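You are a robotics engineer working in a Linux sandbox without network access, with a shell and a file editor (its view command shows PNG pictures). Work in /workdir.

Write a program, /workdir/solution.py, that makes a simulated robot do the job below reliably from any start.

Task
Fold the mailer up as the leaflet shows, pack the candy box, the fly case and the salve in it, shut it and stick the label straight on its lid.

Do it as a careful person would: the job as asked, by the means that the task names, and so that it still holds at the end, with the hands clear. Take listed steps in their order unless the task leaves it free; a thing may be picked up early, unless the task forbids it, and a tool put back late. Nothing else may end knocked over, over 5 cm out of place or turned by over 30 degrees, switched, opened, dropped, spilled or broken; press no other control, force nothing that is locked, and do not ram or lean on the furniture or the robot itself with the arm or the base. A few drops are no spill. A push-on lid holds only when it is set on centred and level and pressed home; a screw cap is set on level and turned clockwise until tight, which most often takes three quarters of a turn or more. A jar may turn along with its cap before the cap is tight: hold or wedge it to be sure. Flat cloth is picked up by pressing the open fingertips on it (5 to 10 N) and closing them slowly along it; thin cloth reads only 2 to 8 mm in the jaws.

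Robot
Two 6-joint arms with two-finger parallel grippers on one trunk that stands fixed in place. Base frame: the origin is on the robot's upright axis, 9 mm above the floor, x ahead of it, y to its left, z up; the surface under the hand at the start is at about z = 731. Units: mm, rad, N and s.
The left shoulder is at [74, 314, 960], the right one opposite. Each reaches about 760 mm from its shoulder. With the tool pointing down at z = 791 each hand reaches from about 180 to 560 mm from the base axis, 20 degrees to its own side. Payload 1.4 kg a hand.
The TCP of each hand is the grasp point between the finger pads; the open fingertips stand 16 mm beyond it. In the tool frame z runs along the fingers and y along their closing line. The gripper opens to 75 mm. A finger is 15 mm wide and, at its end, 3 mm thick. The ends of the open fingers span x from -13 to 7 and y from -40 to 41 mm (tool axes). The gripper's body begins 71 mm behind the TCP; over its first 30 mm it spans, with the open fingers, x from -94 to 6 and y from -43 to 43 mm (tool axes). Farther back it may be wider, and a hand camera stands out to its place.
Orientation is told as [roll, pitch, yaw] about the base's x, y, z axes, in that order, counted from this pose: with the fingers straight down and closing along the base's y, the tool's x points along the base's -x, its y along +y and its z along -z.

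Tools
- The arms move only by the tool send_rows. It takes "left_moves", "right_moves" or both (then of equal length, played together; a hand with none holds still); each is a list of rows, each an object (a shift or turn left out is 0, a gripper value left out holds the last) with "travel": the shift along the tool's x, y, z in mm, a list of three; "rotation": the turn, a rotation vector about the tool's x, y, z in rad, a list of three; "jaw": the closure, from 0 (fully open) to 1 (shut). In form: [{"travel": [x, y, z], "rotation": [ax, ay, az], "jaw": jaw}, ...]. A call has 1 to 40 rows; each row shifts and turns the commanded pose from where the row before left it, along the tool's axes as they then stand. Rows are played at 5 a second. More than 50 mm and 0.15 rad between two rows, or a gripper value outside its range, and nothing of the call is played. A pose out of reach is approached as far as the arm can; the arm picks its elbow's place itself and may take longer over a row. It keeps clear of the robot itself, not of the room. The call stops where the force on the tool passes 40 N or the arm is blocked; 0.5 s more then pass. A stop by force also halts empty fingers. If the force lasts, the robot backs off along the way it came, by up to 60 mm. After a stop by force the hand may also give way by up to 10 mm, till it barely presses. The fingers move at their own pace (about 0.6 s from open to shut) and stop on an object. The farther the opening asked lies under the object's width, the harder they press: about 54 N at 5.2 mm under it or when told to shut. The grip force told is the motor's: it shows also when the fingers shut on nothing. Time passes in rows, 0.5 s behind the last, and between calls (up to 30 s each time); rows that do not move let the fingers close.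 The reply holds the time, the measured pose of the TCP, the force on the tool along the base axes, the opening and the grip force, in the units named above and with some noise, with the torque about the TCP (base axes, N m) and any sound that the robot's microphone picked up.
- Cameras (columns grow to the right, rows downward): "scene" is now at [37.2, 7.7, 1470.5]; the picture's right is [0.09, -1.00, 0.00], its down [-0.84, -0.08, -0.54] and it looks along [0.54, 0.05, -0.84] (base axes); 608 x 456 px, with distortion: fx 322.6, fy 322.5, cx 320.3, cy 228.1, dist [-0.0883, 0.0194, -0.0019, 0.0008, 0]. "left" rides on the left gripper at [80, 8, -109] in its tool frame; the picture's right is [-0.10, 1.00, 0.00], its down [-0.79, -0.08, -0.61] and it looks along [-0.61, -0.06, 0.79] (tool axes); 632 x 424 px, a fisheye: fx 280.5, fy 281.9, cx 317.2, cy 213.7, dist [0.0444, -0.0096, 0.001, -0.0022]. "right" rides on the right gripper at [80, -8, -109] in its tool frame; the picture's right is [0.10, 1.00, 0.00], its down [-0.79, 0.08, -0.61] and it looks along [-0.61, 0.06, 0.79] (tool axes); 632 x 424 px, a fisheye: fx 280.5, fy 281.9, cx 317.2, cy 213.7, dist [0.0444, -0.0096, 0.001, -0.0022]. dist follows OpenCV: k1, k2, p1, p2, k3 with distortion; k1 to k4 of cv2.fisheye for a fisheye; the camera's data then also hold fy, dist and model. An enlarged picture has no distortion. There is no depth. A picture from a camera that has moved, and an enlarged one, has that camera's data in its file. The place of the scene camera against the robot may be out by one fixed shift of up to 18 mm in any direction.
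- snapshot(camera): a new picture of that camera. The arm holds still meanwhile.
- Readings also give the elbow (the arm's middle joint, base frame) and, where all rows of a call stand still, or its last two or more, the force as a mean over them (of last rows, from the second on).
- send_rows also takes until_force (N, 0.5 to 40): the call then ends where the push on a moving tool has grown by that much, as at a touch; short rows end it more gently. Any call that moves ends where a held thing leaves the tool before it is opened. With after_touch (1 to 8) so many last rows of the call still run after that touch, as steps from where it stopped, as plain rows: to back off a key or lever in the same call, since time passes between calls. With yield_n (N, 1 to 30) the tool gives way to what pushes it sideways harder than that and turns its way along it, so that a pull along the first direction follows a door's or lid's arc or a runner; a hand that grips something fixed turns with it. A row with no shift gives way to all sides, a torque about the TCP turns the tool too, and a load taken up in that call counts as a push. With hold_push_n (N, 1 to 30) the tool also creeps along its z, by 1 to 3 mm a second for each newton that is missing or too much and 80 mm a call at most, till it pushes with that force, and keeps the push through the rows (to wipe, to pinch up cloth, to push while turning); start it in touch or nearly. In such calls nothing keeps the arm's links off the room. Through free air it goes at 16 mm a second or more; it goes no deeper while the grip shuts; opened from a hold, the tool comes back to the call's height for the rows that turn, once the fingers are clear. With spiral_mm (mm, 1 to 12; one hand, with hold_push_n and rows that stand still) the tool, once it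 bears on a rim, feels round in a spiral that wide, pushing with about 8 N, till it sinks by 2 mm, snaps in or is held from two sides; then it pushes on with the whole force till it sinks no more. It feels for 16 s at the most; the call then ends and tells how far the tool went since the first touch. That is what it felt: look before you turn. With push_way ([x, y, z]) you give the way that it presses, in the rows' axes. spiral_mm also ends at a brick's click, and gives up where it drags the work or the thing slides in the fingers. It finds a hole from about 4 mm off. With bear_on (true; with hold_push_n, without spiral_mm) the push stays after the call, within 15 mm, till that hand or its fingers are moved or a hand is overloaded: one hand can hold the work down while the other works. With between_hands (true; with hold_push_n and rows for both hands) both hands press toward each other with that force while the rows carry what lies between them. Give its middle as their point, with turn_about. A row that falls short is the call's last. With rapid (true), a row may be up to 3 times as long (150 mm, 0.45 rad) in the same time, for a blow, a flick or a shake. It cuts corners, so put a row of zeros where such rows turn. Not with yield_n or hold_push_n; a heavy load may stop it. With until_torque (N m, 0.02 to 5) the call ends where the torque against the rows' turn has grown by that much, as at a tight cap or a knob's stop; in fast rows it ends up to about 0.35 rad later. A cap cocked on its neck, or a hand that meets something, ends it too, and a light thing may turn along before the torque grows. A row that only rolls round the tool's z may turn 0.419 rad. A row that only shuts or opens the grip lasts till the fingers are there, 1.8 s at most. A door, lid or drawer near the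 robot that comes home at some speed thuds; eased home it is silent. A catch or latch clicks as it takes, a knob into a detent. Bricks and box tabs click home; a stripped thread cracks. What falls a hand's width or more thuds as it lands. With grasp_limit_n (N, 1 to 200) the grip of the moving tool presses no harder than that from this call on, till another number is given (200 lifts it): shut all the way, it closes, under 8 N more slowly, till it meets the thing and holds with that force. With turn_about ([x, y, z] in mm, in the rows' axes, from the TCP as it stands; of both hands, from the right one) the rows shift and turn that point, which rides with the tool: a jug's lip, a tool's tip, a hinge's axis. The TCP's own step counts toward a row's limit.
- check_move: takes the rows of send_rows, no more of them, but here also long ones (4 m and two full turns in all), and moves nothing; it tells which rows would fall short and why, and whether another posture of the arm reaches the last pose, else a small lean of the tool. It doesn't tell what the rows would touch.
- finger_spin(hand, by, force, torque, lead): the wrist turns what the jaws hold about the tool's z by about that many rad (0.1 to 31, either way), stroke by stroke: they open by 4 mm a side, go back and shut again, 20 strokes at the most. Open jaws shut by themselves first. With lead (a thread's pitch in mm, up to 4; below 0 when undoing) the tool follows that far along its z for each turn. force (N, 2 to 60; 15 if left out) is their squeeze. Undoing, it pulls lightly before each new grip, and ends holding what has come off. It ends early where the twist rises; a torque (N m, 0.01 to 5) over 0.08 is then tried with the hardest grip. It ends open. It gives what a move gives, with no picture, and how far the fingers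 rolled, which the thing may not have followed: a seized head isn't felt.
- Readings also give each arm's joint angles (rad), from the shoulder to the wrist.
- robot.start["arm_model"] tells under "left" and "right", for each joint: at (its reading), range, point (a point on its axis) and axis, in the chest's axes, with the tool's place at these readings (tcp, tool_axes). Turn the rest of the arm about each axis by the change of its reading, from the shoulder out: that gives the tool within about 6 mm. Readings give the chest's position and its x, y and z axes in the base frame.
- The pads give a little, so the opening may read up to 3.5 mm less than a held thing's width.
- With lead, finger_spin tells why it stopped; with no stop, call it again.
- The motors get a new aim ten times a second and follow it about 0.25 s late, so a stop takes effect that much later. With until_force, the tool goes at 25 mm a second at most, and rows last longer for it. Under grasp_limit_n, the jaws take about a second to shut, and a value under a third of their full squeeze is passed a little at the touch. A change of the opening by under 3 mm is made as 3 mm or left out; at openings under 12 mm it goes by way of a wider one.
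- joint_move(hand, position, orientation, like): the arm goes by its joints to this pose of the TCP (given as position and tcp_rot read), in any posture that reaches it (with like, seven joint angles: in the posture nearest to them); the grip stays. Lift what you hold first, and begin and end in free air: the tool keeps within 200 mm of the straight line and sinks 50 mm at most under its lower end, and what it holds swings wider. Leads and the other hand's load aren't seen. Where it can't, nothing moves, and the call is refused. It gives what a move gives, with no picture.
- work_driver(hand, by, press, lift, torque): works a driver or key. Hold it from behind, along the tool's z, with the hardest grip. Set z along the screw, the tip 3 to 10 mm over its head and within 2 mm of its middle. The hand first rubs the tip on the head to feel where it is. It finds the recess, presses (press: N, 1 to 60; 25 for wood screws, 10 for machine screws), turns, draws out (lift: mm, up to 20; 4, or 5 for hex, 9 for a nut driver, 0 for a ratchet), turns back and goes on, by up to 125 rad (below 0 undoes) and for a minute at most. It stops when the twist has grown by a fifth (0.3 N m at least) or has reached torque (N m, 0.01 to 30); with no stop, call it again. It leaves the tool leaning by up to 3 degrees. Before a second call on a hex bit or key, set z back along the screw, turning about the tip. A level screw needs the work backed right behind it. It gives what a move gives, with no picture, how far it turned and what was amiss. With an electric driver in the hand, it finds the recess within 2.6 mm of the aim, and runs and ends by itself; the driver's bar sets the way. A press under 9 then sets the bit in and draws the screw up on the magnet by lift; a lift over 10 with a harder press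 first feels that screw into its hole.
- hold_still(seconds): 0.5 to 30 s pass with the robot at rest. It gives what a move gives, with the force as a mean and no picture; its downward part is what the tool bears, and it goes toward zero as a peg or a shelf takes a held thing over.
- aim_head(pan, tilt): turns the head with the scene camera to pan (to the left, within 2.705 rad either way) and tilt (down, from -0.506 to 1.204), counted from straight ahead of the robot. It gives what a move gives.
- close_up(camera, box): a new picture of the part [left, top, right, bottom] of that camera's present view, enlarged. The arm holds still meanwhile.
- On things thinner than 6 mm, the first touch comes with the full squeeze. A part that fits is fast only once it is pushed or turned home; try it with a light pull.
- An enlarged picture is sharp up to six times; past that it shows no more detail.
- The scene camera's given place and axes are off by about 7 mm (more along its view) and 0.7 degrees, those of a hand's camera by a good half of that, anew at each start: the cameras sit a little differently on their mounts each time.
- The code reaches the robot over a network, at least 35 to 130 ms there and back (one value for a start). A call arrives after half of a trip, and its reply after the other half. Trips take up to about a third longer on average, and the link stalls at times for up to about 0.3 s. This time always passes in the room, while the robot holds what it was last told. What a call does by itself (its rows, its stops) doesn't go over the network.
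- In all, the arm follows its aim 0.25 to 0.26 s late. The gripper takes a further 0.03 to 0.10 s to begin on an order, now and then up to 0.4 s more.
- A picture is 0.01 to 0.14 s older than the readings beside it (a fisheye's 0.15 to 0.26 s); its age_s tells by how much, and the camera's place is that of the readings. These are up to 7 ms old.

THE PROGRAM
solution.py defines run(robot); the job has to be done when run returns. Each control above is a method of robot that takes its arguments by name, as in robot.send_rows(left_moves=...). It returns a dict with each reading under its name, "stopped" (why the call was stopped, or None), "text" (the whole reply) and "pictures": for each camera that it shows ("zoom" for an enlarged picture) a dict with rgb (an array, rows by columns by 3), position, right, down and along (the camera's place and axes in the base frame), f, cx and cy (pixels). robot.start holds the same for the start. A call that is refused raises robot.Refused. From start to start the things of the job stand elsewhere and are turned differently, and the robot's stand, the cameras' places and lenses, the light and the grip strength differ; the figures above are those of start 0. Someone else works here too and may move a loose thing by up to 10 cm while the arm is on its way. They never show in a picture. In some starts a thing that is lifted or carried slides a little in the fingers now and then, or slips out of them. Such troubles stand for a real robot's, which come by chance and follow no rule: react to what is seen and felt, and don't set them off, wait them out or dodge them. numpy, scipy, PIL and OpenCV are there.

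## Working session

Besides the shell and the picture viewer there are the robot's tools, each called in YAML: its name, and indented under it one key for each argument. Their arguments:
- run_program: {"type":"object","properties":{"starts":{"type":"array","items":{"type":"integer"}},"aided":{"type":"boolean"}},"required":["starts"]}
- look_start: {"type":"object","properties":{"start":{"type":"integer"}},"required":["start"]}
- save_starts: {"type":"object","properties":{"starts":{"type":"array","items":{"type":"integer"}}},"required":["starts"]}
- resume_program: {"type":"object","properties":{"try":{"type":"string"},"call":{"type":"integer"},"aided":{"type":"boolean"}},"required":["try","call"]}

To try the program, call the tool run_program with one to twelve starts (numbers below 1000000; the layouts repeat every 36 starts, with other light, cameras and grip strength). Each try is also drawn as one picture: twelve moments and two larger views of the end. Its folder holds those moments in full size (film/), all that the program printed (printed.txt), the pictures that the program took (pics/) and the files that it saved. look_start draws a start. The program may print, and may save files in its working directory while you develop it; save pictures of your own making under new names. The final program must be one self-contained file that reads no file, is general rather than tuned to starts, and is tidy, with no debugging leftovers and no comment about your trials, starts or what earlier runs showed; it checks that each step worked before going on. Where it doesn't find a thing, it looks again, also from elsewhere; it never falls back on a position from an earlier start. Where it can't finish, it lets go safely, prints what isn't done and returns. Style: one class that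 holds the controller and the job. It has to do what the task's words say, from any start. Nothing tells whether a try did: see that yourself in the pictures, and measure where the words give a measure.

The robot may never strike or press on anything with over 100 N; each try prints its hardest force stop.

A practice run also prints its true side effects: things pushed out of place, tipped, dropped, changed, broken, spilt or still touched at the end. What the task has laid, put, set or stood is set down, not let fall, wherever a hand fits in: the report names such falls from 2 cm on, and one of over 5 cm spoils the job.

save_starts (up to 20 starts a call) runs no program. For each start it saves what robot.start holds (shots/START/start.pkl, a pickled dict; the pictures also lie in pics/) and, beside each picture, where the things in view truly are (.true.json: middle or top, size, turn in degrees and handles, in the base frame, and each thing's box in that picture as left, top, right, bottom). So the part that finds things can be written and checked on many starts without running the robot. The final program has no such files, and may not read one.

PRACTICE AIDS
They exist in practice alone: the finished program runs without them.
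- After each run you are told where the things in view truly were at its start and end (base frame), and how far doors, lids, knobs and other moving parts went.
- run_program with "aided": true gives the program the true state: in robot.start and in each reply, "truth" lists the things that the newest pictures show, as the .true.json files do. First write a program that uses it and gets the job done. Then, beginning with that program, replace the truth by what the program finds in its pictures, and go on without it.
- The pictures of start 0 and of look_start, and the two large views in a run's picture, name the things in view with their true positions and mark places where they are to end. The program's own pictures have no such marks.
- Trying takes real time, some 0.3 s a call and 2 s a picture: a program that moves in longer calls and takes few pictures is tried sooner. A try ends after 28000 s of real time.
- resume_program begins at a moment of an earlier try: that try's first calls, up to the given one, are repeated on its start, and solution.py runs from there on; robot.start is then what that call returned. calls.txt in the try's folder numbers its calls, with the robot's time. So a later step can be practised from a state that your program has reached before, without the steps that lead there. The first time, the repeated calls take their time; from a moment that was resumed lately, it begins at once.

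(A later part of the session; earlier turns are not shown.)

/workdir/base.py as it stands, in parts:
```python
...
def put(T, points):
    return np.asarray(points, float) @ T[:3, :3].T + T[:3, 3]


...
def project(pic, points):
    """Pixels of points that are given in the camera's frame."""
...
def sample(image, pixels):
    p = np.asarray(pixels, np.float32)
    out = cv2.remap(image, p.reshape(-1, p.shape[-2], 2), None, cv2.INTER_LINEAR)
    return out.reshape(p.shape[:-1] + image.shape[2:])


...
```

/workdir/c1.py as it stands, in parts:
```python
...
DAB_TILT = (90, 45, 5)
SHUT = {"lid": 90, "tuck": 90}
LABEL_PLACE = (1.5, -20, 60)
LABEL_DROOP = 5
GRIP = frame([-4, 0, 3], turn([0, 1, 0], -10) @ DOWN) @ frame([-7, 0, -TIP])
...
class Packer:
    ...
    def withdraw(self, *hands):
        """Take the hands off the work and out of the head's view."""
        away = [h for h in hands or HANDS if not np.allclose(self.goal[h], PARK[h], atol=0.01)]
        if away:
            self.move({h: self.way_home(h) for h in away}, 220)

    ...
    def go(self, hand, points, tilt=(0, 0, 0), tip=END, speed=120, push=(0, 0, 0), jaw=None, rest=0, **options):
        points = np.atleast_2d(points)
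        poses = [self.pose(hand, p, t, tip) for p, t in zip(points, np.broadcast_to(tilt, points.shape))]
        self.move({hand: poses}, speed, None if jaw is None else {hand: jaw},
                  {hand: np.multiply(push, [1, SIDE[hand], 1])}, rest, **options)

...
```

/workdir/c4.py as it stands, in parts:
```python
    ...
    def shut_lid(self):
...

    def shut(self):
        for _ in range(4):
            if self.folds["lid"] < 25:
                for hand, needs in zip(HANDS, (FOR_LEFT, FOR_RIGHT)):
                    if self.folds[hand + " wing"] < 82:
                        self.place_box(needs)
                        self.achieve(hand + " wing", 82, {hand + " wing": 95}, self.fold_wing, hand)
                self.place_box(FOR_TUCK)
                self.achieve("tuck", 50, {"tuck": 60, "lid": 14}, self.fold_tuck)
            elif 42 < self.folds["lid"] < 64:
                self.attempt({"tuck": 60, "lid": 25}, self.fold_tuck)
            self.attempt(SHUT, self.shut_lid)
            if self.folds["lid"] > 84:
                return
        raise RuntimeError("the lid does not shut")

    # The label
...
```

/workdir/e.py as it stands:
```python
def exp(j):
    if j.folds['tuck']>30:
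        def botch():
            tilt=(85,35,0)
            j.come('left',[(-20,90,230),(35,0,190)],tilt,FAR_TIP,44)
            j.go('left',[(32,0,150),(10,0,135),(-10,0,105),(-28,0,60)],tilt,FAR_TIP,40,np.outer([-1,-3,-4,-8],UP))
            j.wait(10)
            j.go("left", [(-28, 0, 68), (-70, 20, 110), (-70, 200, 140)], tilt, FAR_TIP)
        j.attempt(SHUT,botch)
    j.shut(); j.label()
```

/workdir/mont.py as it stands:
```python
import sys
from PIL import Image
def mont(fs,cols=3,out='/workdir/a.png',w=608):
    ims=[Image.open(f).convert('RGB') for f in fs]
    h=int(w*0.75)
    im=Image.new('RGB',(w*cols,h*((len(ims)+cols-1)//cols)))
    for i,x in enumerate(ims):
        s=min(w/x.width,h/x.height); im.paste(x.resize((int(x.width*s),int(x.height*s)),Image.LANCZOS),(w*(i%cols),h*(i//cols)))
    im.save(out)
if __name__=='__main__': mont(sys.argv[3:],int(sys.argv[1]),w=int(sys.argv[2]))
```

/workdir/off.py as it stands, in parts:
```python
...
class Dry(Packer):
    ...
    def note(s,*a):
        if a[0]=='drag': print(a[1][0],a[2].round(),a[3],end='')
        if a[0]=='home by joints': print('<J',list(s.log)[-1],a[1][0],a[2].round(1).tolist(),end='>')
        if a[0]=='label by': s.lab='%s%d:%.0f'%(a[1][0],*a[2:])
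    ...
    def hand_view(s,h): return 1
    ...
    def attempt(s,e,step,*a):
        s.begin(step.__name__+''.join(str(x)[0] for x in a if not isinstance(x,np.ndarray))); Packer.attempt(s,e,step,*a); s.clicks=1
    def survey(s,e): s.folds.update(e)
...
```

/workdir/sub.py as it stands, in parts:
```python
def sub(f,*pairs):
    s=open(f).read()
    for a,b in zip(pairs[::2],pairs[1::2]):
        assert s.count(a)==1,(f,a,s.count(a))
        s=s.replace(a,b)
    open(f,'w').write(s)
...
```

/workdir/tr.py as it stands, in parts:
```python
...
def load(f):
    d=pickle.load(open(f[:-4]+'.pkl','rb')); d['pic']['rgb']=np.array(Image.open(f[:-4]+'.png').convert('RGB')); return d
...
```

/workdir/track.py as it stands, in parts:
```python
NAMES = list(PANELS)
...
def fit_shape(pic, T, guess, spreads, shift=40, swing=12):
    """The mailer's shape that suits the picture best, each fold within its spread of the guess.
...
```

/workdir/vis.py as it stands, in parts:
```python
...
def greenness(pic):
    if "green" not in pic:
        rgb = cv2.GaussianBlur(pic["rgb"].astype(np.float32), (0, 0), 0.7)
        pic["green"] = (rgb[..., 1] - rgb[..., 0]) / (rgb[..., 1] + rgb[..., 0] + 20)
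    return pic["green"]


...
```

```bash
cd /workdir && cat track.py things.py; cat dev.py; cat mk.py
```

```text
NAMES = list(PANELS)
PARENTS = [NAMES.index(p[0]) if p[0] else -1 for p in PANELS.values()]
TWISTS = [(p[1](p[2], 90) - p[1](p[2], -90)) / 2 if p[0] else (about([0, 0, 0], [0, 0, 1], 90) - about([0, 0, 0], [0, 0, 1], -90)) / 2
          for p in PANELS.values()]


def chart_blank():
    """A map of the panels in mm cells, and points on their outlines: place, outward normal, panel, panel beyond."""
    chart, rims = np.full((600, 600), -1, np.int8), []
    for k, panel in enumerate(PANELS.values()):
        cv2.fillPoly(chart, [np.round(np.add(panel[3], 299.5)).astype(np.int32)], k)
    for k, panel in enumerate(PANELS.values()):
        for point, normal in zip(*along_edges(np.array(panel[3], float), 6)):
            beyond = chart[tuple((point + 2 * normal + 300).astype(int)[1::-1])]
            joined = beyond >= 0 and (PARENTS[beyond] == k or PARENTS[k] == beyond)
            rims.append((point, normal, k, beyond if joined else -1))
    return chart, *map(np.array, zip(*rims))


CHART, RIM, RIM_NORMAL, RIM_PANEL, RIM_BEYOND = chart_blank()
CARRIES = np.eye(len(NAMES), dtype=bool)
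for k, parent in reversed(list(enumerate(PARENTS))[1:]):
    CARRIES[parent] |= CARRIES[k]


def shape_frames(shapes):
    """The panels' frames for rows of (heading, the folds in the order of NAMES, x, y)."""
    angles = np.radians(shapes)[:, :, None, None]
    frames = np.empty((len(shapes), len(NAMES), 4, 4))
    for k, (parent, K) in enumerate(zip(PARENTS, TWISTS)):
        frames[:, k] = np.eye(4) + np.sin(angles[:, k]) * K + (1 - np.cos(angles[:, k])) * (K @ K)
        if k:
            frames[:, k] = frames[:, parent] @ frames[:, k]
        else:
            frames[:, 0, :2, 3] = shapes[:, -2:]
    return frames


def rim_pixels(pic, T, shapes, which, hide=True):
    """Where the camera sees these rim points of each shape: pixels, outward normals, and which are in sight."""
    F = (T @ shape_frames(shapes)).astype(np.float32)
    eyes = -np.einsum("nkji,nkj->nki", F[..., :3, :3], F[..., :3, 3])
    faces = np.sign(eyes[..., 2])
    panel, beyond = RIM_PANEL[which], RIM_BEYOND[which]
    own, face = F[:, panel, :3], faces[:, panel, None]
    P = np.einsum("npij,pj->npi", own[..., :3], RIM[which]) + own[..., 3]
    out = face * np.cross(unit(P), np.einsum("npij,pj->npi", own[..., :3], np.cross([0, 0, 1], RIM_NORMAL[which])))
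    P = (P + 1.5 * np.where(beyond[:, None] < 0, face * own[..., 2], unit(out))).astype(np.float32)
    bent = np.abs(shapes[:, np.maximum(panel, beyond)]) > 45
    seen = np.linalg.norm(out, axis=2) * np.where(beyond < 0, 1, np.where(faces[:, beyond] != faces[:, panel], 0.5, 0.3 * bent))
    for k in range(len(NAMES) * hide):
        ray = P @ F[:, k, :3, :3]
        share = -eyes[:, k, None, 2] / (ray[..., 2] + 1e-6)
        cell = np.clip(eyes[:, k, None, :2] + share[..., None] * ray[..., :2] + 300, 0, 599).astype(int)
        seen *= (CHART[cell[..., 1], cell[..., 0]] != k) | (share > 0.999) | (panel == k) | (beyond == k)
    return project(pic, P), unit(out[..., :2]), seen


def silhouettes(pic, T, shapes, size):
    """The masks, of this smaller size, that these shapes fill in the picture."""
    masks = np.zeros((len(shapes), *size), np.uint8)
    for F, panel in zip((T @ shape_frames(shapes)).swapaxes(0, 1), PANELS.values()):
        corners = project(pic, np.einsum("nij,pj->npi", F[:, :3, :2], panel[3]) + F[:, None, :3, 3])
        for mask, polygon in zip(masks, (corners + 0.5) * size[0] / len(pic["rgb"]) - 0.5):
            cv2.fillPoly(mask, [np.round(8 * polygon).astype(np.int32)], 1, shift=3)
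    return masks


def edge_maps(pic):
    """For 16 outward directions, how much each pixel looks like the end of a green face."""
    def slopes(image):
        image = cv2.GaussianBlur(image, (0, 0), 0.9)
        return cv2.cartToPolar(*[cv2.Sobel(image, -1, *d) / 8 for d in ((1, 0), (0, 1))])
    green = np.clip((greenness(pic) + 0.03) / 0.17, 0, 1)
    fall, rise = slopes(green)
    shade, lighter = slopes(np.log(pic["rgb"][..., 1] + np.float32(15)))
    shade = 0.6 * cv2.erode(green, np.ones((3, 3))) * shade**2 / (shade**2 + 0.04**2)
    return np.array([3 * fall * np.maximum(-np.cos(rise - way), 0)**6 + shade * np.cos(lighter - way)**6
                     for way in np.arange(16, dtype=np.float32) * np.float32(np.pi / 8)])


def look_up(maps, pixels, normals):
    ways = np.round(np.arctan2(normals[..., 1], normals[..., 0]) * 8 / np.pi).astype(int) % 16
    u, v = np.moveaxis(np.clip(pixels + 0.5, 0, [maps.shape[2] - 1, maps.shape[1] - 1]).astype(int), -1, 0)
    return maps[ways, v, u]


def fit_shape(pic, T, guess, spreads, shift=40, swing=12):
    """The mailer's shape that suits the picture best, each fold within its spread of the guess.

    Gives the score of its edges and its silhouette, the shape, and the share of its edges that were found."""
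    scale = pic["f"] / T[2, 3]
    green = cv2.resize(np.clip(greenness(pic) / 0.04, -1, 1), None, fx=0.5 / scale, fy=0.5 / scale, interpolation=cv2.INTER_AREA)
    sharp = edge_maps(pic)
    width = 1 + 2 * round(1.5 * scale)
    bare = cv2.erode((greenness(pic) < -0.05).astype(np.float32), np.ones((2 * width + 1, 2 * width + 1)))
    soft = np.array([cv2.blur(cv2.dilate(m, np.ones((width, width))) - 0.2 - 0.5 * bare, (width, width)) for m in sharp])
    soft[:, [0, -1]] = soft[:, :, [0, -1]] = 0
    everything = np.ones(len(RIM), bool)
    shape = guess.copy()

    def place(which, shift, swing):
        shapes = np.tile(shape, (2 * (swing // 2) + 1, 1))
        shapes[:, 0] += np.linspace(-swing, swing, len(shapes))
        moves = np.array(list(product(np.arange(-shift, shift + 1, max(shift / 65, 2.5)), repeat=2)))
        best = []
        for turned in shapes:
            three = np.tile(turned, (3, 1))
            three[1:, -2:] += np.eye(2)
            p, n, seen = rim_pixels(pic, T, three, which)
            shown = seen[0] > 0
            fits = look_up(soft, p[0, shown] + np.tensordot(moves, (p[1:] - p[0])[:, shown], 1), n[0, shown]) @ seen[0, shown]
            turned[-2:] += moves[fits.argmax()]
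            best.append(fits.max())
        return shapes[np.argmax(best)]

    def scores(shapes, which):
        p, n, seen = rim_pixels(pic, T, shapes, which)
        return (look_up(soft, p, n) * seen).sum(1) + np.tensordot(silhouettes(pic, T, shapes, green.shape), green) / 30

    def swivel(k, which):
        reach = np.ptp(RIM[which], axis=0)[int(PANELS[NAMES[k]][1] is alongside)] + 20
        angles = np.arange(max(guess[k] - spreads[k], -25), min(guess[k] + spreads[k], 165), 170 / reach)
        shapes = np.tile(shape, (len(angles) + 1, 1))
        shapes[1:, k] = angles
        return shapes[np.argmax(scores(shapes, which) - 2 * np.abs(shapes[:, k] - guess[k]) / spreads[k])]

    def refine(which, reach):
        p, n, seen = (a[0] for a in rim_pixels(pic, T, shape[None], everything))
        offsets = np.arange(-reach * scale, reach * scale + 0.1, 0.5)
        profile = cv2.blur(look_up(sharp, p[:, None] + offsets[:, None] * n[:, None], n[:, None]), (3, 1))
        peak = np.argmax(profile * (1 - 0.4 * (offsets / offsets[0])**2), 1)
        weight = np.minimum(profile[np.arange(len(p)), peak], 0.7)
        found = (seen > 0) & (weight > 0.2)
        target = p[found] + offsets[peak[found], None] * n[found]
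        moved = rim_pixels(pic, T, np.vstack([shape, shape + 0.05 * np.eye(len(shape))]), found, hide=False)[0]
        miss = np.sum((moved - target) * n[found], 2) / scale
        J = np.clip((miss[1:] - miss[0]) / 0.05, -6, 6)
        w = (seen * weight)[found] / (1 + (3 * miss[0] / reach)**2)
        prior = np.r_[0, (3 / spreads[1:])**2, 0, 0]
        step = np.linalg.solve(J * w @ J.T + np.diag(prior + 0.02), prior * (guess - shape) - J * w @ miss[0])
        return shape + step, seen @ found, seen.sum()

    unsure = spreads > 30
    known = ~CARRIES[unsure].any(0)
    shape = place(known[RIM_PANEL], shift, swing)
    for k in np.flatnonzero(spreads > 5):
        unsure[k] = False
        known = ~CARRIES[unsure].any(0)
        shape = swivel(k, (CARRIES[k] & known)[RIM_PANEL])
    shape = refine(everything, 4)[0]
    shape = place(everything, 10, 2)
    for k in np.flatnonzero(spreads > 5):
        shape = swivel(k, CARRIES[k][RIM_PANEL])
    for reach in (4, 3, 2, 2):
        shape, found, seen = refine(everything, reach)
    return scores(shape[None], everything)[0], shape, found / seen
# For each thing: the length and width of its patch, the height at which the patch's middle is seen,
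# what sets its log colour apart, and the range in which the border to its surroundings may lie.
PATCHES = {
    "candy box": ((82, 52), 8, lambda r, g, b: r - np.maximum(g, b), (0.2, 1.1)),
    "fly case": ((96, 40), 8, lambda r, g, b: np.minimum(r, g) - b - np.maximum(r - g - 0.5, 0), (0.3, 1.4)),
    "salve": ((46, 44), 15, lambda r, g, b: b - np.maximum(r, g), (-0.2, 0.4)),
    "label": ((75, 60), 73.5, lambda r, g, b: np.minimum(r, b), (4.3, 5.5)),
}
# By how many mm a bright patch looks larger than it is, from close by.
BLOOM = 1.6


def top_view(pic, plane, halves, cell):
    """The picture laid on the plane z = 0 of a frame: log colours, and each cell's place in the world."""
    x, y = np.meshgrid(*[np.arange(-half, half + cell / 2, cell) for half in halves])
    places = put(plane, np.dstack([x, y, 0 * x]))
    return np.log(sample(pic["rgb"], project(pic, put(pic["T"], places))) + np.float32(8)), places


def disc(size):
    return cv2.getStructuringElement(cv2.MORPH_ELLIPSE, (1 + 2 * round(size / 2),) * 2)


def find_patch(pic, name, plane, halves, slack=14, by_size=False):
    """The frame on the plane (x along the length) of the patch that has this thing's size at the most borders.

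    With by_size, the patch's size tells its distance, and the frame may lie off the plane."""
    cell = max(max(halves) / 330, 0.5)
    size, _, tint, borders = PATCHES[name]
    view, places = top_view(pic, plane, halves, cell)
    view, hits = tint(*np.moveaxis(view, -1, 0)), []
    for border in np.linspace(*borders, 16):
        mask = cv2.morphologyEx((view > border).astype(np.uint8), cv2.MORPH_CLOSE, disc(3 / cell))
        for contour in cv2.findContours(mask, cv2.RETR_LIST, cv2.CHAIN_APPROX_SIMPLE)[0]:
            if cv2.contourArea(contour) * cell**2 < np.prod(size):
                cv2.drawContours(mask, [contour], 0, 1, -1)
        mask = cv2.morphologyEx(mask, cv2.MORPH_OPEN, disc(20 / cell))
        for contour in cv2.findContours(mask, cv2.RETR_LIST, cv2.CHAIN_APPROX_SIMPLE)[0]:
            centre, sides, angle = cv2.minAreaRect(places[contour[:, 0, 1], contour[:, 0, 0], :2].astype(np.float32))
            full = cv2.contourArea(contour) * cell**2 > 0.72 * np.prod(sides)
            if full and np.linalg.norm(np.sort(sides)[::-1] + cell - size) < slack:
                hits.append([*centre, (angle + 90 * (sides[0] > sides[1])) % 180 - 90, (sum(sides) + 2 * (cell - BLOOM)) / sum(size)])
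    groups = [[other for other in hits if np.linalg.norm(np.subtract(other, hit)[:2]) < 10] for hit in hits[::-1]]
    group = max(groups, key=len, default=[])
    if len(group) < 2:
        return None
    x, y, angle, scale = group[len(group) // 2]
    eye = inv(pic["T"])[:3, 3]
    return frame(eye + ([x, y, plane[2, 3]] - eye) / (scale if by_size else 1), turn([0, 0, 1], angle))


def find_table(pic, point):
    """A frame on the table's front edge (x into the table), which lies between the robot and a point on the table."""
    best = (-np.inf, None)
    for angle in range(-20, 21):
        plane = frame([290, point[1] + 60, point[2]], turn([0, 0, 1], angle))
        view, places = top_view(pic, plane, (160, 400), 4)
        # An edge close to the robot counts for less, as it may be that of the robot's own deck.
        weight = np.interp(places[:, 2:-2, 0], [195, 220], [0.45, 1])
        rise = (weight * np.clip(view[:, 4:, 0] - view[:, :-4, 0], -0.5, 0.5)).mean(0)
        if rise.max() > best[0]:
            best = (rise.max(), plane @ frame([4 * (rise.argmax() - 38), 0, 0]))
    return best[1]


def find_leaflet(pic, table):
    """A frame at the right front corner of the white leaflet, which stands at the table's back."""
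    wood = np.median(top_view(pic, table @ frame([150, 0, 0]), (140, 450), 8)[0], (0, 1))
    corner = np.full((56, 26), -1, np.float32)
    corner[6:, 6:] = 0.2
    corner[6:9, 6:] = corner[6:, 6:9] = 1
    best = (-np.inf, None)
    for angle in range(-18, 19, 3):
        plane = table @ frame([360, 220, 0], turn([0, 0, 1], angle))
        view, places = top_view(pic, plane, (200, 360), 4)
        r, g, b = np.moveaxis(view - wood, -1, 0)
        paper = np.clip((b - r) / 0.35, 0, 1) * np.clip((r + 0.3) / 0.25, 0, 1)
        _, score, _, (column, row) = cv2.minMaxLoc(cv2.matchTemplate(paper, corner, cv2.TM_CCORR))
        if score > best[0]:
            best = (score, frame(places[row + 6, column + 6], plane[:3, :3]))
    return best[1]


import pickle, time, base64, traceback, zlib, sys
from PIL import Image
np.set_printoptions(precision=1,suppress=True,linewidth=200)
SHORT={'mailer front wall':'F','mailer back wall':'B','mailer lid':'lid','mailer tuck flap':'tuck'}
for _a,_b in (('left','L'),('right','R')):
    SHORT.update({f'mailer {_a} front ear':_b+'fe',f'mailer {_a} back ear':_b+'be',f'mailer {_a} outer wall':_b+'o',f'mailer {_a} wall top':_b+'t',f'mailer {_a} inner wall':_b+'i',f'mailer {_a} lid wing':_b+'w'})
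LONG={'F':'front','B':'back','lid':'lid','tuck':'tuck',**{a+k:b+' '+v for a,b in (('L','left'),('R','right')) for k,v in dict(fe='front ear',be='back ear',w='wing',o='outer',t='top',i='inner').items()}}
class Quit(Exception): pass
class Count:
    def __init__(s,robot,n): s.r=robot; s.n=n; s.start=s.last=robot.start; s.Refused=robot.Refused
    def __getattr__(s,k):
        def f(**kw):
            s.n+=1
            try: s.last=getattr(s.r,k)(**kw)
            except s.Refused as e: print('  REFUSED',s.n,k,str(e)[:200]); raise
            if s.last.get('stopped'): print('  STOP',s.n,[f.name+':%d'%f.lineno for f in traceback.extract_stack()[-6:-2]],s.last['stopped'][:120])
            for l in s.last.get('text','').split('\n') if k in('send_rows','hold_still','joint_move') else ():
                if not l.startswith(('left_','right_','left joints','right joints','clock','chest','head','stopped','truth','stops so')): print('  !',s.n,l[:200])
            return s.last
        return f
class Dev(Packer):
    def note(s,*a): print('  #',*a)
    def save(s,name):
        d={k:v for k,v in s.__dict__.items() if k not in('robot','pic')}
        d['state']={k:v for k,v in s.state.items() if k!='pictures'}
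        d['scene']={k:v for k,v in s.scene.items() if k not in('green',)}; d['scene']['rgb']=np.zeros((456,608,0),np.uint8); d['n']=s.robot.n
        pickle.dump(d,open('%03d_%s.state'%(s.robot.n,name),'wb'))
    def look(s,*a):
        s.pic=Packer.look(s,*a); s.truth={t['name']:t for t in s.robot.last.get('truth',[])}; return s.pic
    def keep(s,tag,**more):
        p={k:v for k,v in s.pic.items() if k not in('green','rgb')}; name='v_%03d_%s'%(s.robot.n,tag)
        Image.fromarray(s.pic['rgb']).save(name+'.png'); pickle.dump(dict(pic=p,truth=s.truth,**more),open(name+'.pkl','wb'))
    def tell(s,est=True):
        old=s.__dict__.setdefault('told',{}); out=[]; m=s.truth.get('mailer')
        for k,v in SHORT.items():
            e=s.folds[LONG[v]]; t=s.truth[k]['now'] if k in s.truth else None
            if t is None:
                if est and abs(e-old.get(v+'e',0))>6: out.append('%s~%.0f'%(v,e)); old[v+'e']=e
            elif abs(t-old.get(v,0))>1.5 or (est and abs(e-t)>9): out.append('%s=%.0f'%(v,t)+est*('~%.0f'%e)); old[v]=t; old[v+'e']=e
        if m:
            T=frame([*m['centre'][:2],0],turn(UP,m['yaw']+90))
            if not hasattr(s,'W'): s.W=s.box@inv(T)
            D=inv(s.W@T)@s.box; out.append('| err %.0f,%.0f,%.1f'%(*D[:2,3],heading(D))+(' tilt%.0f'%m['tilt'])*(m['tilt']>1))
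        return ' '.join(out)+est*(' at %.0f,%.0f,%.0f'%(*s.box[:2,3],heading(s.box)))
    def survey(s,expected):
        before=dict(box=s.box,folds=dict(s.folds),expected=expected,locked=set(s.locked)); tag=s.__dict__.pop('tag','look') if sys._getframe(1).f_code.co_name!='pack' else 'mid'
        try: Packer.survey(s,expected)
        finally:
            s.keep(tag,before=before,box=s.box,folds=s.folds); print('[%d %s] %.0fs'%(s.robot.n,tag,s.robot.last.get('clock',s.state['clock'])),s.tell())
        s.save(tag)
        if tag in STOP_AT: raise Quit(tag)
    def attempt(s,expected,step,*a):
        s.tag=step.__name__+''.join('_'+str(x)[0] for x in a if not isinstance(x,np.ndarray)); Packer.attempt(s,expected,step,*a)
    def see(s,tag,r=130,at=(20,0,50)):
        s.look(put(s.box,at),r); s.keep(tag,box=s.box,work=s.work,tool=s.tool("right")); print('  <%d %s>'%(s.robot.n,tag),s.tell(False))
    def hand_view(s,h):
        s.pic=Packer.hand_view(s,h); s.keep('hand_'+h[0],tool=s.tool(h),feeder=s.feeder,box=s.box); return s.pic
    def cam(s,h,tag):
        Image.fromarray(s.robot.snapshot(camera=h)['pictures'][h]['rgb']).save('v_%03d_%s.png'%(s.robot.n,tag))
    def rep(s,h,tag='',off=(0,0,16)):
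        m=np.array([1,SIDE[h],1]); f=lambda v:','.join('%.0f'%x for x in v*m); t=put(inv(s.work)@s.tool(h),off)
        return ' '.join([tag+h[0].upper(),f(t),'e',f(t-put(inv(s.work)@s.goal[h],off)),'F',f(np.array(s.state[h+'_wrist_force'])),'w%.1f'%s.state[h+'_gripper_width']])
    def play(s,plan,*a,**k):
        Packer.play(s,plan,*a,**k)
        f=sys._getframe()
        while f.f_code.co_name in('play','move','go','come','sweep','bend','press','hold'): f=f.f_back
        t={t['name']:t for t in s.state.get('truth',[])}; old=s.__dict__.setdefault('told2',{}); new={v:t[k]['now'] for k,v in SHORT.items() if k in t}
        if 'mailer' in t: new.update(zip(('x','y','z','yaw','tilt'),(*t['mailer']['centre'],t['mailer']['yaw']+90,t['mailer']['tilt'])))
        new={k:v for k,v in new.items() if abs(v-old.get(k,0))>1.4}; old.update(new)
        open('trace.txt','a').write('%d %s:%d %s | %s\n'%(s.robot.n,f.f_code.co_name,f.f_lineno-f.f_code.co_firstlineno,'  '.join(s.rep(h) for h in plan),' '.join('%s=%.0f'%kv for kv in new.items())))
STOP_AT=()
def run(robot):
    if STATE:
        j=Dev(Count(robot,0)) if 'arm_model' in robot.start else Dev.__new__(Dev)
        j.__dict__.update(min((pickle.loads(zlib.decompress(base64.b64decode(x))) for x in STATE),key=lambda d:abs(d['state']['clock']-robot.start['clock'])+np.abs(np.subtract(d['state']['left_position'],robot.start['left_position'])).sum())); j.robot=Count(robot,j.n)
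    else: j=Dev(Count(robot,0))
    try: exp(j)
    except Exception as e: print('EXC',repr(e),[(f.name,f.lineno) for f in traceback.extract_tb(e.__traceback__)][1:])
    print(' '*3000)
def exp(j): j.do_job()
import sys,base64,glob,pickle,os,zlib
# mk.py [exp.py] [run call] | mk.py final
FILES='base card vis track things c1 c2 c3 c4'.split()
src=''.join(open(f+'.py').read()+('' if f[0]=='c' and f!='card' else '\n\n') for f in FILES)
st=[]
if sys.argv[1:]==['final']: open('solution.py','w').write(''.join(l for l in src.splitlines(True) if 'self.note(' not in l and '# DEV' not in l)); sys.exit()
for r,c in zip(sys.argv[2::2],sys.argv[3::2]):
    f=glob.glob('runs/%s/%03d_*.state'%(r,int(c)))[0]
    st+=[base64.b64encode(zlib.compress(open(f,'rb').read())).decode()]; print('resume',f)
open('solution.py','w').write(src+open('dev.py').read()+(open(sys.argv[1]).read() if len(sys.argv)>1 else '')+f'\nSTATE={st!r}\n')
compile(open('solution.py').read(),'s','exec')
```

```bash
cd /workdir && rm -f a.png; python3 mont.py 2 700 runs/096_start96/v_784_botch.png runs/096_start96/v_791_shut_lid.png; ls runs/096_start96/pics | head -30; cat tr.py
```

```text
840_zoom.json
840_zoom.png
848_zoom.json
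848_zoom.png
855_zoom.json
855_zoom.png
856_scene.json
856_scene.png
857_zoom.json
857_zoom.png
859_right.json
859_right.png
870_zoom.json
870_zoom.png
883_zoom.json
883_zoom.png
884_zoom.json
884_zoom.png
885_zoom.json
885_zoom.png
887_zoom.json
887_zoom.png
901_zoom.json
901_zoom.png
902_zoom.json
902_zoom.png
903_scene.json
903_scene.png
905_right.json
905_right.png
# re-run survey on saved looks, compare with truth (from pkl + trace)
exec(open('off.py').read())
from PIL import Image
SHORT={'mailer front wall':'F','mailer back wall':'B','mailer lid':'lid','mailer tuck flap':'tuck'}
for _a,_b in (('left','L'),('right','R')):
    SHORT.update({f'mailer {_a} front ear':_b+'fe',f'mailer {_a} back ear':_b+'be',f'mailer {_a} outer wall':_b+'o',f'mailer {_a} wall top':_b+'t',f'mailer {_a} inner wall':_b+'i',f'mailer {_a} lid wing':_b+'w'})
def load(f):
    d=pickle.load(open(f[:-4]+'.pkl','rb')); d['pic']['rgb']=np.array(Image.open(f[:-4]+'.png').convert('RGB')); return d
def resurvey(f):
    d=load(f); j=Packer(Rb()); b=d['before']; j.box,j.folds,j.locked=b['box'],b['folds'],b['locked']; j.look=lambda *a:d['pic']; j.note=lambda *a:None
    if j.locked: j.locked|={'back'}; j.folds['back']=89.5
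    try: j.survey(b['expected'])
    except RuntimeError: print('FAIL',end=' ')
    return j,d
def drawn(j,d):
    im=d['pic']['rgb'].copy(); p,n,seen=rim_pixels(d['pic'],d['pic']['T']@j.box,np.array([[0,*j.folds.values(),0,0]]),np.ones(len(RIM),bool))
    for q in p[0][seen[0]>0]: cv2.circle(im,tuple(int(v+.5) for v in q),1,(255,0,255),-1)
    return im
if __name__=='__main__':
  for f in sys.argv[1:]:
    j,d=resurvey(f); t={v:d['truth'][k]['now'] for k,v in SHORT.items() if k in d['truth']}
    print(f[5:-4],*['%s=%.0f'%(SH[k],v)+('(%.0f)'%t[SH[k]] if SH[k] in t else '') for k,v in j.folds.items() if k not in j.locked and abs(v)>3])
```

View /workdir/a.png

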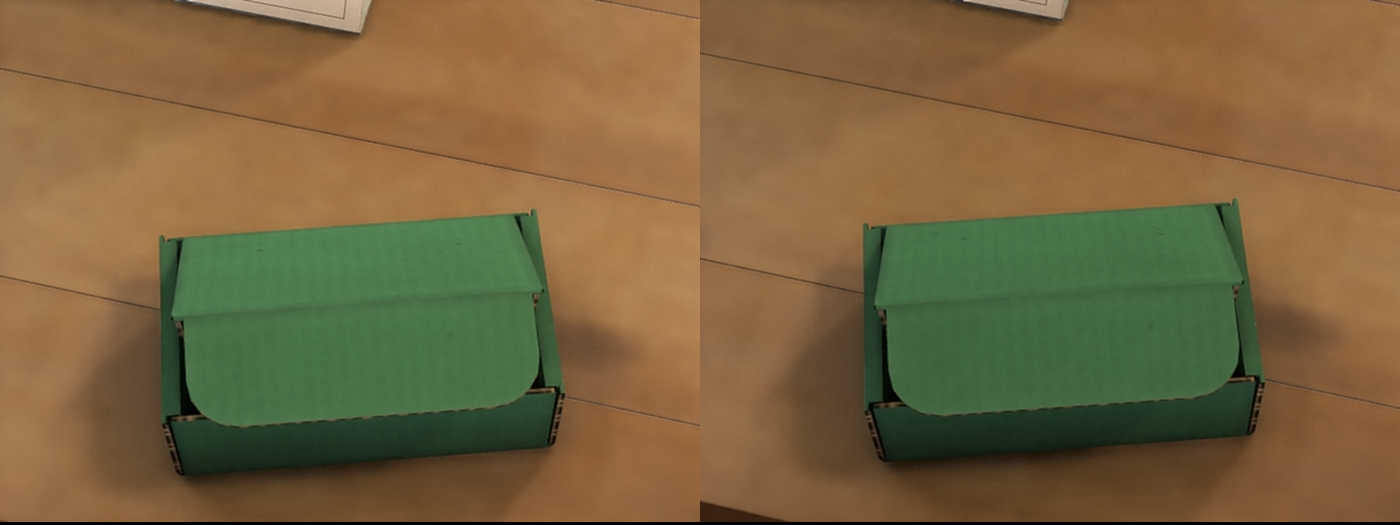

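```bash
cd /workdir && cat off.py | head -40; cat > /tmp/aj.py <<'E'
exec(open('tr.py').read().split("if __name__")[0])
import glob
fs=['runs/096_start96/v_784_botch.png','runs/096_start96/v_791_shut_lid.png','runs/096_start96/v_819_stick_label_-_0.png','runs/096_start96/v_836_lay_label_-_0.png']
for r in ('095','094','093'):
    fs+=sorted(glob.glob(f'runs/{r}_*/v_*shut_lid.png'))
fs+=sorted(glob.glob(f'runs/095_*/v_*_label*.png'))
for f in fs:
    d=load(f); b=d['before']; pic=d['pic']; out=[]
    for g in ({'lid':90,'tuck':90},{'lid':54,'tuck':50}):
        folds={**b['folds'],**g}
        spreads=np.array([0]+[0.5 if n in b['locked'] else 12 for n in NAMES[1:]])
        sc,sh,fo=fit_shape(pic,pic['T']@b['box'],np.array([0,*folds.values(),0,0.]),spreads)
        out.append((sc,sh[NAMES.index('lid')],sh[NAMES.index('tuck')],fo))
    print(f[5:-4][:36].ljust(36),'%.0f'%d['truth'].get('mailer lid',{}).get('now',-1),*['| %.1f lid %.0f tuck %.0f f%.2f'%o for o in out],'d=%.1f'%(out[0][0]-out[1][0]))
E
PYTHONPATH=. python3 /tmp/aj.py
```

```text
import os,pickle,glob,sys,itertools,time
FILES='base card vis track things c1 c2 c3 c4'.split()
def source(): return ''.join(open(f+'.py').read()+('' if f[0]=='c' and f!='card' else '\n\n') for f in FILES)
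exec(compile(source(),'SRC','exec'))
def ball_gap(a, b): return float((np.linalg.norm(a[:, None, :3] - b[None, :, :3], axis=2) - a[:, None, 3] - b[None, :, 3]).min())

def panel_frames(folds):
    """Where the folds (degrees by panel) have taken each panel from its place in the flat blank."""
    frames = {}
    for name, (parent, fold, crease, _) in PANELS.items():
        frames[name] = frames[parent] @ fold(crease, folds.get(name, 0.0)) if parent else np.eye(4)
    return frames
def rays(pic, pixels):
    """Unit rays in the camera's frame through pixels."""
    p = np.asarray(pixels, float).reshape(-1, 1, 2)
    K = np.array([[pic["f"], 0, pic["cx"]], [0, pic.get("fy", pic["f"]), pic["cy"]], [0, 0, 1]])
    k = np.array(pic.get("dist", np.zeros(5)), float)
    undo = cv2.fisheye.undistortPoints if pic.get("model") == "fisheye" else cv2.undistortPoints
    return unit(np.c_[undo(p, K, k)[:, 0], np.ones(len(p))])


np.set_printoptions(precision=1,suppress=True,linewidth=200)
from scipy.spatial import cKDTree
LONG={'F':'front','B':'back','lid':'lid','tuck':'tuck',**{a+k:b+' '+v for a,b in (('L','left'),('R','right')) for k,v in dict(fe='front ear',be='back ear',w='wing',o='outer',t='top',i='inner').items()}}
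SH={v:k for k,v in LONG.items()}
LAY=pickle.load(open('lay.pkl','rb'))
START=pickle.load(open('shots/0/start.pkl','rb'))
class Rb:
    start=START; Refused=KeyError
    def __getattr__(s,k): return lambda **kw: START
class Dry(Packer):
    "records per step: worst reach miss, arm-arm gap, obstacle gap, balls in box frame"
    def __init__(s,x=440,y=0,a=0,lay=None,z=741):
        Packer.__init__(s,Rb()); s.log={}; s.lay=lay; s.begin('init'); s.move(PARK); s.adrift=False
        if lay is not None:
            l=LAY[lay]; t=l['T']['label']; s.leaflet=l['leaf']; s.table=l['E']; s.feeder=frame(t['centre'],turn(UP,t['yaw']+90)); z=l['box'][2,3]
        s.box=s.work=frame([x,y,z],turn(UP,a)); s.log={}
    def begin(s,n): s.cur=s.log.setdefault(n,dict(miss=0,gap=99,obs=99,balls=[],rows=0))
    def note(s,*a):
        if a[0]=='drag': print(a[1][0],a[2].round(),a[3],end='')Traceback (most recent call last):
  File "/tmp/aj.py", line 1, in <module>
    exec(open('tr.py').read().split("if __name__")[0])
    ~~~~^^^^^^^^^^^^^^^^^^^^^^^^^^^^^^^^^^^^^^^^^^^^^^
  File "<string>", line 2, in <module>
  File "<string>", line 4, in <module>
  File "SRC", line 7, in <module>
    for f in fs:
    ^^^^^^^^^^
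ModuleNotFoundError: No module named 'cv2'
```

```bash
cd /workdir && python3 /tmp/aj.py
```

```text
096_start96/v_784_botch              53 | 275.2 lid 92 tuck 90 f0.81 | 281.7 lid 56 tuck 49 f0.91 d=-6.5
096_start96/v_791_shut_lid           54 | 274.0 lid 88 tuck 85 f0.82 | 269.7 lid 56 tuck 49 f0.91 d=4.3
096_start96/v_819_stick_label_-_0    54 | 248.2 lid 88 tuck 82 f0.77 | 246.7 lid 56 tuck 51 f0.87 d=1.5
096_start96/v_836_lay_label_-_0      54 | 257.5 lid 88 tuck 85 f0.83 | 252.9 lid 56 tuck 51 f0.93 d=4.5
095_start100/v_875_shut_lid          -1 | 275.2 lid 95 tuck 81 f0.82 | 245.2 lid 68 tuck 50 f0.70 d=30.0
095_start120/v_765_shut_lid          -1 | 311.3 lid 94 tuck 81 f0.86 | 295.4 lid 54 tuck 50 f0.77 d=15.9
095_start128/v_958_shut_lid          -1 | 290.3 lid 94 tuck 81 f0.84 | 265.5 lid 67 tuck 50 f0.80 d=24.8
095_start46/v_780_shut_lid           -1 | 294.8 lid 94 tuck 82 f0.84 | 275.2 lid 55 tuck 50 f0.73 d=19.6
095_start68/v_718_shut_lid           91 | 299.4 lid 93 tuck 81 f0.86 | 280.2 lid 54 tuck 50 f0.75 d=19.2
095_start74/v_790_shut_lid           -1 | 290.5 lid 94 tuck 82 f0.84 | 264.5 lid 67 tuck 50 f0.84 d=26.0
095_start77/v_810_shut_lid           -1 | 292.5 lid 94 tuck 82 f0.84 | 277.2 lid 54 tuck 50 f0.74 d=15.3
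095_start80/v_741_shut_lid           -1 | 281.8 lid 94 tuck 81 f0.86 | 262.9 lid 53 tuck 50 f0.75 d=18.8
095_start90/v_833_shut_lid           -1 | 278.2 lid 94 tuck 81 f0.85 | 256.0 lid 54 tuck 50 f0.74 d=22.2
095_start94/v_870_shut_lid           -1 | 285.7 lid 93 tuck 82 f0.85 | 267.8 lid 53 tuck 50 f0.73 d=17.9
095_start96/v_800_shut_lid           91 | 304.5 lid 93 tuck 82 f0.86 | 285.5 lid 53 tuck 50 f0.77 d=19.0
095_start98/v_770_shut_lid           -1 | 252.7 lid 95 tuck 90 f0.75 | 277.6 lid 56 tuck 47 f0.91 d=-24.9
095_start98/v_794_shut_lid           53 | 284.5 lid 94 tuck 90 f0.78 | 305.8 lid 55 tuck 48 f0.93 d=-21.3
095_start98/v_819_shut_lid           53 | 300.3 lid 88 tuck 83 f0.76 | 299.2 lid 56 tuck 50 f0.86 d=1.2
095_start98/v_837_shut_lid           53 | 272.1 lid 88 tuck 82 f0.75 | 278.3 lid 57 tuck 51 f0.92 d=-6.2
094_start36/v_712_shut_lid           91 | 296.3 lid 94 tuck 82 f0.85 | 279.8 lid 53 tuck 50 f0.75 d=16.5
094_start38/v_778_shut_lid           -1 | 309.4 lid 93 tuck 82 f0.89 | 283.7 lid 54 tuck 50 f0.78 d=25.7
094_start42/v_731_shut_lid           -1 | 288.0 lid 93 tuck 81 f0.85 | 272.0 lid 54 tuck 51 f0.77 d=15.9
094_start47/v_698_shut_lid           -1 | 306.6 lid 93 tuck 81 f0.86 | 288.7 lid 55 tuck 50 f0.76 d=17.9
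094_start49/v_776_shut_lid           -1 | 290.2 lid 94 tuck 82 f0.86 | 269.1 lid 53 tuck 50 f0.75 d=21.1
094_start51/v_728_shut_lid           -1 | 303.3 lid 93 tuck 82 f0.85 | 288.3 lid 54 tuck 50 f0.75 d=15.0
094_start60/v_796_shut_lid           -1 | 311.7 lid 92 tuck 82 f0.98 | 291.1 lid 53 tuck 49 f0.87 d=20.5
094_start62/v_761_shut_lid           -1 | 174.8 lid 96 tuck 81 f0.70 | 167.0 lid 51 tuck 52 f0.68 d=7.9
094_start62/v_797_shut_lid           -1 | 293.5 lid 93 tuck 82 f0.86 | 270.9 lid 54 tuck 50 f0.74 d=22.5
094_start64/v_926_shut_lid           -1 | 284.1 lid 94 tuck 81 f0.82 | 259.6 lid 53 tuck 50 f0.70 d=24.5
094_start84/v_751_shut_lid           -1 | 304.9 lid 93 tuck 82 f0.86 | 287.4 lid 54 tuck 50 f0.75 d=17.6
094_start92/v_796_shut_lid           -1 | 281.7 lid 94 tuck 82 f0.81 | 255.1 lid 53 tuck 50 f0.69 d=26.7
093_start23/v_751_shut_lid           -1 | 298.7 lid 93 tuck 82 f0.86 | 280.3 lid 54 tuck 50 f0.75 d=18.4
093_start29/v_676_shut_lid           91 | 297.0 lid 94 tuck 82 f0.82 | 276.7 lid 53 tuck 49 f0.72 d=20.3
093_start35/v_709_shut_lid           91 | 283.9 lid 93 tuck 82 f0.85 | 263.4 lid 54 tuck 50 f0.74 d=20.6
093_start39/v_670_shut_lid           -1 | 290.8 lid 94 tuck 81 f0.85 | 273.6 lid 54 tuck 50 f0.75 d=17.2
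093_start40/v_700_shut_lid           92 | 309.5 lid 93 tuck 82 f0.81 | 289.4 lid 54 tuck 49 f0.70 d=20.0
093_start41/v_792_shut_lid           -1 | 268.1 lid 93 tuck 83 f0.83 | 250.9 lid 54 tuck 51 f0.76 d=17.2
093_start43/v_724_shut_lid           91 | 292.9 lid 94 tuck 81 f0.86 | 275.4 lid 53 tuck 50 f0.76 d=17.5
093_start44/v_731_shut_lid           -1 | 297.6 lid 94 tuck 81 f0.86 | 280.8 lid 54 tuck 50 f0.77 d=16.8
093_start48/v_790_shut_lid           -1 | 277.8 lid 94 tuck 82 f0.84 | 265.6 lid 53 tuck 50 f0.75 d=12.2
093_start54/v_777_shut_lid           91 | 304.1 lid 94 tuck 81 f0.86 | 286.5 lid 54 tuck 50 f0.75 d=17.6
093_start56/v_854_shut_lid           -1 | 293.0 lid 94 tuck 81 f0.86 | 276.6 lid 53 tuck 50 f0.76 d=16.4
095_start100/v_907_stick_label_1_0   92 | 212.9 lid 94 tuck 81 f0.81 | 185.8 lid 53 tuck 50 f0.71 d=27.1
095_start100/v_935_smooth_label      92 | 212.7 lid 94 tuck 81 f0.83 | 186.8 lid 53 tuck 50 f0.70 d=25.9
095_start120/v_794_stick_label_-_7   -1 | 291.8 lid 93 tuck 82 f0.92 | 275.2 lid 54 tuck 50 f0.77 d=16.6
095_start120/v_822_smooth_label      -1 | 293.1 lid 93 tuck 81 f0.91 | 274.8 lid 54 tuck 51 f0.78 d=18.3
095_start128/v_1017_smooth_label     92 | 232.5 lid 93 tuck 81 f0.84 | 206.9 lid 67 tuck 50 f0.79 d=25.6
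095_start128/v_989_stick_label_-_3   92 | 229.6 lid 94 tuck 81 f0.83 | 207.4 lid 67 tuck 50 f0.84 d=22.2
095_start46/v_815_stick_label_1_0    -1 | 241.2 lid 94 tuck 81 f0.84 | 222.3 lid 55 tuck 50 f0.73 d=18.8
095_start46/v_843_smooth_label       -1 | 239.5 lid 94 tuck 81 f0.84 | 220.5 lid 55 tuck 50 f0.73 d=19.0
095_start68/v_750_stick_label_1_0    92 | 275.7 lid 93 tuck 81 f0.87 | 258.5 lid 54 tuck 50 f0.74 d=17.3
095_start68/v_778_smooth_label       92 | 275.8 lid 93 tuck 81 f0.88 | 257.8 lid 54 tuck 50 f0.75 d=18.0
095_start74/v_819_stick_label_-_4    92 | 255.1 lid 94 tuck 82 f0.84 | 227.5 lid 53 tuck 50 f0.73 d=27.6
095_start74/v_847_smooth_label       92 | 255.7 lid 94 tuck 82 f0.84 | 229.7 lid 67 tuck 50 f0.80 d=26.0
095_start77/v_838_stick_label_-_1    -1 | 233.6 lid 94 tuck 82 f0.83 | 217.5 lid 54 tuck 50 f0.74 d=16.1
095_start77/v_866_smooth_label       -1 | 223.4 lid 94 tuck 82 f0.84 | 202.5 lid 54 tuck 50 f0.73 d=20.8
095_start80/v_772_stick_label_1_0    92 | 218.9 lid 94 tuck 81 f0.86 | 199.3 lid 53 tuck 50 f0.75 d=19.6
095_start80/v_800_smooth_label       92 | 232.1 lid 94 tuck 81 f0.85 | 215.1 lid 53 tuck 50 f0.75 d=17.0
095_start90/v_865_stick_label_-_7    -1 | 214.2 lid 94 tuck 81 f0.85 | 191.2 lid 54 tuck 50 f0.73 d=23.0
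095_start90/v_893_smooth_label       -1 | 212.1 lid 94 tuck 81 f0.85 | 190.6 lid 54 tuck 50 f0.73 d=21.6
095_start94/v_900_stick_label_-_6    92 | 219.5 lid 93 tuck 82 f0.85 | 202.0 lid 53 tuck 50 f0.74 d=17.4
095_start94/v_928_smooth_label       92 | 220.4 lid 93 tuck 82 f0.85 | 200.6 lid 53 tuck 50 f0.74 d=19.9
095_start96/v_830_stick_label_-_1    92 | 249.0 lid 93 tuck 82 f0.84 | 230.9 lid 53 tuck 50 f0.76 d=18.1
095_start96/v_858_smooth_label       92 | 247.6 lid 93 tuck 82 f0.84 | 230.0 lid 53 tuck 50 f0.76 d=17.7
```

```bash
cd /workdir && cat sub.py; cat > /tmp/p.py <<'E'
import sys; sys.path.insert(0,'.')
from sub import *
sub('c4.py','''    def shut(self):
''','''    def check_lid(self):
        """To the head, a lid that stands ajar on its flap looks much like a shut one; so look across it from the side."""
        self.go("left", (-30, 170, 150), (85, 35, 0), speed=220, jaw=75, rest=1)
        pic = self.hand_view("left")
        self.withdraw()
        above = put(pic["T"] @ self.box, [(x, -90, 86) for x in range(-35, -9, 5)])
        self.note('above', sample(greenness(pic), project(pic, above)).round(2).tolist(), project(pic, above)[3])
        if sample(greenness(pic), project(pic, above)).mean() > 0.08:
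            self.folds.update(AJAR)
            self.survey({})

    def shut(self):
''','''            self.attempt(SHUT, self.shut_lid)
            if self.folds["lid"] > 84:
''','''            self.attempt(SHUT, self.shut_lid)
            if self.folds["lid"] > 64:
                self.check_lid()
            if self.folds["lid"] > 84:
''')
sub('c1.py','''SHUT = {"lid": 90, "tuck": 90}
''','''SHUT = {"lid": 90, "tuck": 90}
AJAR = {"lid": 54, "tuck": 50}
''')
E
python3 /tmp/p.py; sed -i 's/        j.attempt(SHUT,botch)/        j.attempt(SHUT,botch); j.check_lid()/' e.py; python3 mk.py e.py 095_start96 777
```

```text
def sub(f,*pairs):
    s=open(f).read()
    for a,b in zip(pairs[::2],pairs[1::2]):
        assert s.count(a)==1,(f,a,s.count(a))
        s=s.replace(a,b)
    open(f,'w').write(s)
def method(f,name,text):
    import re
    s=open(f).read()
    m=re.search(r'^( *)def %s\(.*?(?=\n\n+\1\S|\n\n\n|\n*\Z)'%name,s,re.S|re.M)
    open(f,'w').write(s[:m.start()]+text.strip('\n')+s[m.end():])
resume runs/095_start96/777_fold_tuck.state
```

resume_program:
  try: "095_start96"
  call: 777
  aided: true

```text
start 96: the program ran to its end; ended at 1558 s after 120 calls; force stops 0; side effects: none; picture: runs/097_start96/film.png
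truly, at the start (base frame, mm): mailer middle [486.0, -141.0, 745.0], turned 122.0 degrees; candy box middle [474.0, 316.0, 752.0], turned 177.0 degrees; mailer inside top [483.0, -143.0, 747.0], turned 122.0 degrees; fly case middle [572.0, 164.0, 752.0], turned -65.0 degrees; salve middle [572.0, 287.0, 752.0], turned 165.0 degrees; label middle [425.0, -437.0, 819.0], turned -78.0 degrees; mailer right lid wing middle [296.0, -137.0, 745.0], turned to 0.0 degrees (shut 90.0, open 0.0); mailer right back ear middle [360.0, -87.0, 745.0], turned to 0.0 degrees (shut 90.0, open 0.0); mailer lid middle [350.0, -225.0, 745.0], turned to -0.0 degrees (shut 90.0, open 0.0); mailer tuck flap middle [286.0, -264.0, 745.0], turned to -0.0 degrees (shut 90.0, open 0.0); mailer back wall middle [418.0, -184.0, 745.0], turned to -0.0 degrees (shut 90.0, open 0.0); mailer right outer wall middle [422.0, -37.0, 745.0], turned to -0.0 degrees (shut 90.0, open 0.0); mailer right wall top middle [405.0, -10.0, 745.0], turned to -0.0 degrees (shut 90.0, open 0.0); mailer right inner wall middle [389.0, 17.0, 745.0], turned to -0.0 degrees (shut 90.0, open 0.0); mailer left lid wing middle [404.0, -313.0, 745.0], turned to 0.0 degrees (shut 90.0, open 0.0); mailer left back ear middle [478.0, -279.0, 745.0], turned to 0.0 degrees (shut 90.0, open 0.0)
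truly, at the end (base frame, mm): mailer middle [360.0, 17.0, 745.0], turned -70.0 degrees; candy box middle [387.0, -7.0, 755.0], turned 113.0 degrees; mailer inside top [364.0, 19.0, 747.0], turned -70.0 degrees; fly case middle [370.0, 25.0, 772.0], turned -67.0 degrees; salve middle [360.0, 65.0, 755.0], turned 66.0 degrees; label middle [425.0, -436.0, 819.0], turned -78.0 degrees; label feeder middle [470.0, -427.0, 781.0], turned -78.0 degrees; mailer left wall top middle [330.0, 102.0, 804.0], turned to 85.3 degrees (shut 90.0, open 0.0); mailer left lid wing middle [331.0, 91.0, 815.0], turned to 97.2 degrees (shut 90.0, open 0.0); mailer left outer wall middle [329.0, 105.0, 775.0], turned to 89.5 degrees (shut 90.0, open 0.0); mailer left inner wall middle [331.0, 99.0, 776.0], turned to 93.9 degrees (shut 90.0, open 0.0); mailer left front ear middle [303.0, 92.0, 773.0], turned to 89.5 degrees (shut 90.0, open 0.0); mailer right wall top middle [391.0, -67.0, 803.0], turned to 87.8 degrees (shut 90.0, open 0.0); mailer right lid wing middle [385.0, -58.0, 815.0], turned to 98.4 degrees (shut 90.0, open 0.0); mailer right outer wall middle [392.0, -71.0, 775.0], turned to 89.5 degrees (shut 90.0, open 0.0); mailer tuck flap middle [308.0, -2.0, 855.0], turned to 48.0 degrees (shut 90.0, open 0.0)
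truly, parts that move: mailer right lid wing turns from 90 (shut) to 0 (open) degrees: 0 at the start, 0 to 100.8 on the way, 98.4 at the end; mailer right back ear turns from 90 (shut) to 0 (open) degrees: 0 at the start, 0 to 0 on the way, 0 at the end; mailer lid turns from 90 (shut) to 0 (open) degrees: -0 at the start, -0 to 86.8 on the way, 86.5 at the end; mailer tuck flap turns from 90 (shut) to 0 (open) degrees: -0 at the start, -0 to 59.6 on the way, 48 at the end; mailer back wall turns from 90 (shut) to 0 (open) degrees: -0 at the start, -0 to 91.3 on the way, 91.3 at the end; mailer right outer wall turns from 90 (shut) to 0 (open) degrees: -0 at the start, -0 to 89.5 on the way, 89.5 at the end; mailer right wall top turns from 90 (shut) to 0 (open) degrees: -0 at the start, -0 to 87.9 on the way, 87.8 at the end; mailer right inner wall turns from 90 (shut) to 0 (open) degrees: -0 at the start, -0 to 91.5 on the way, 91.5 at the end
```

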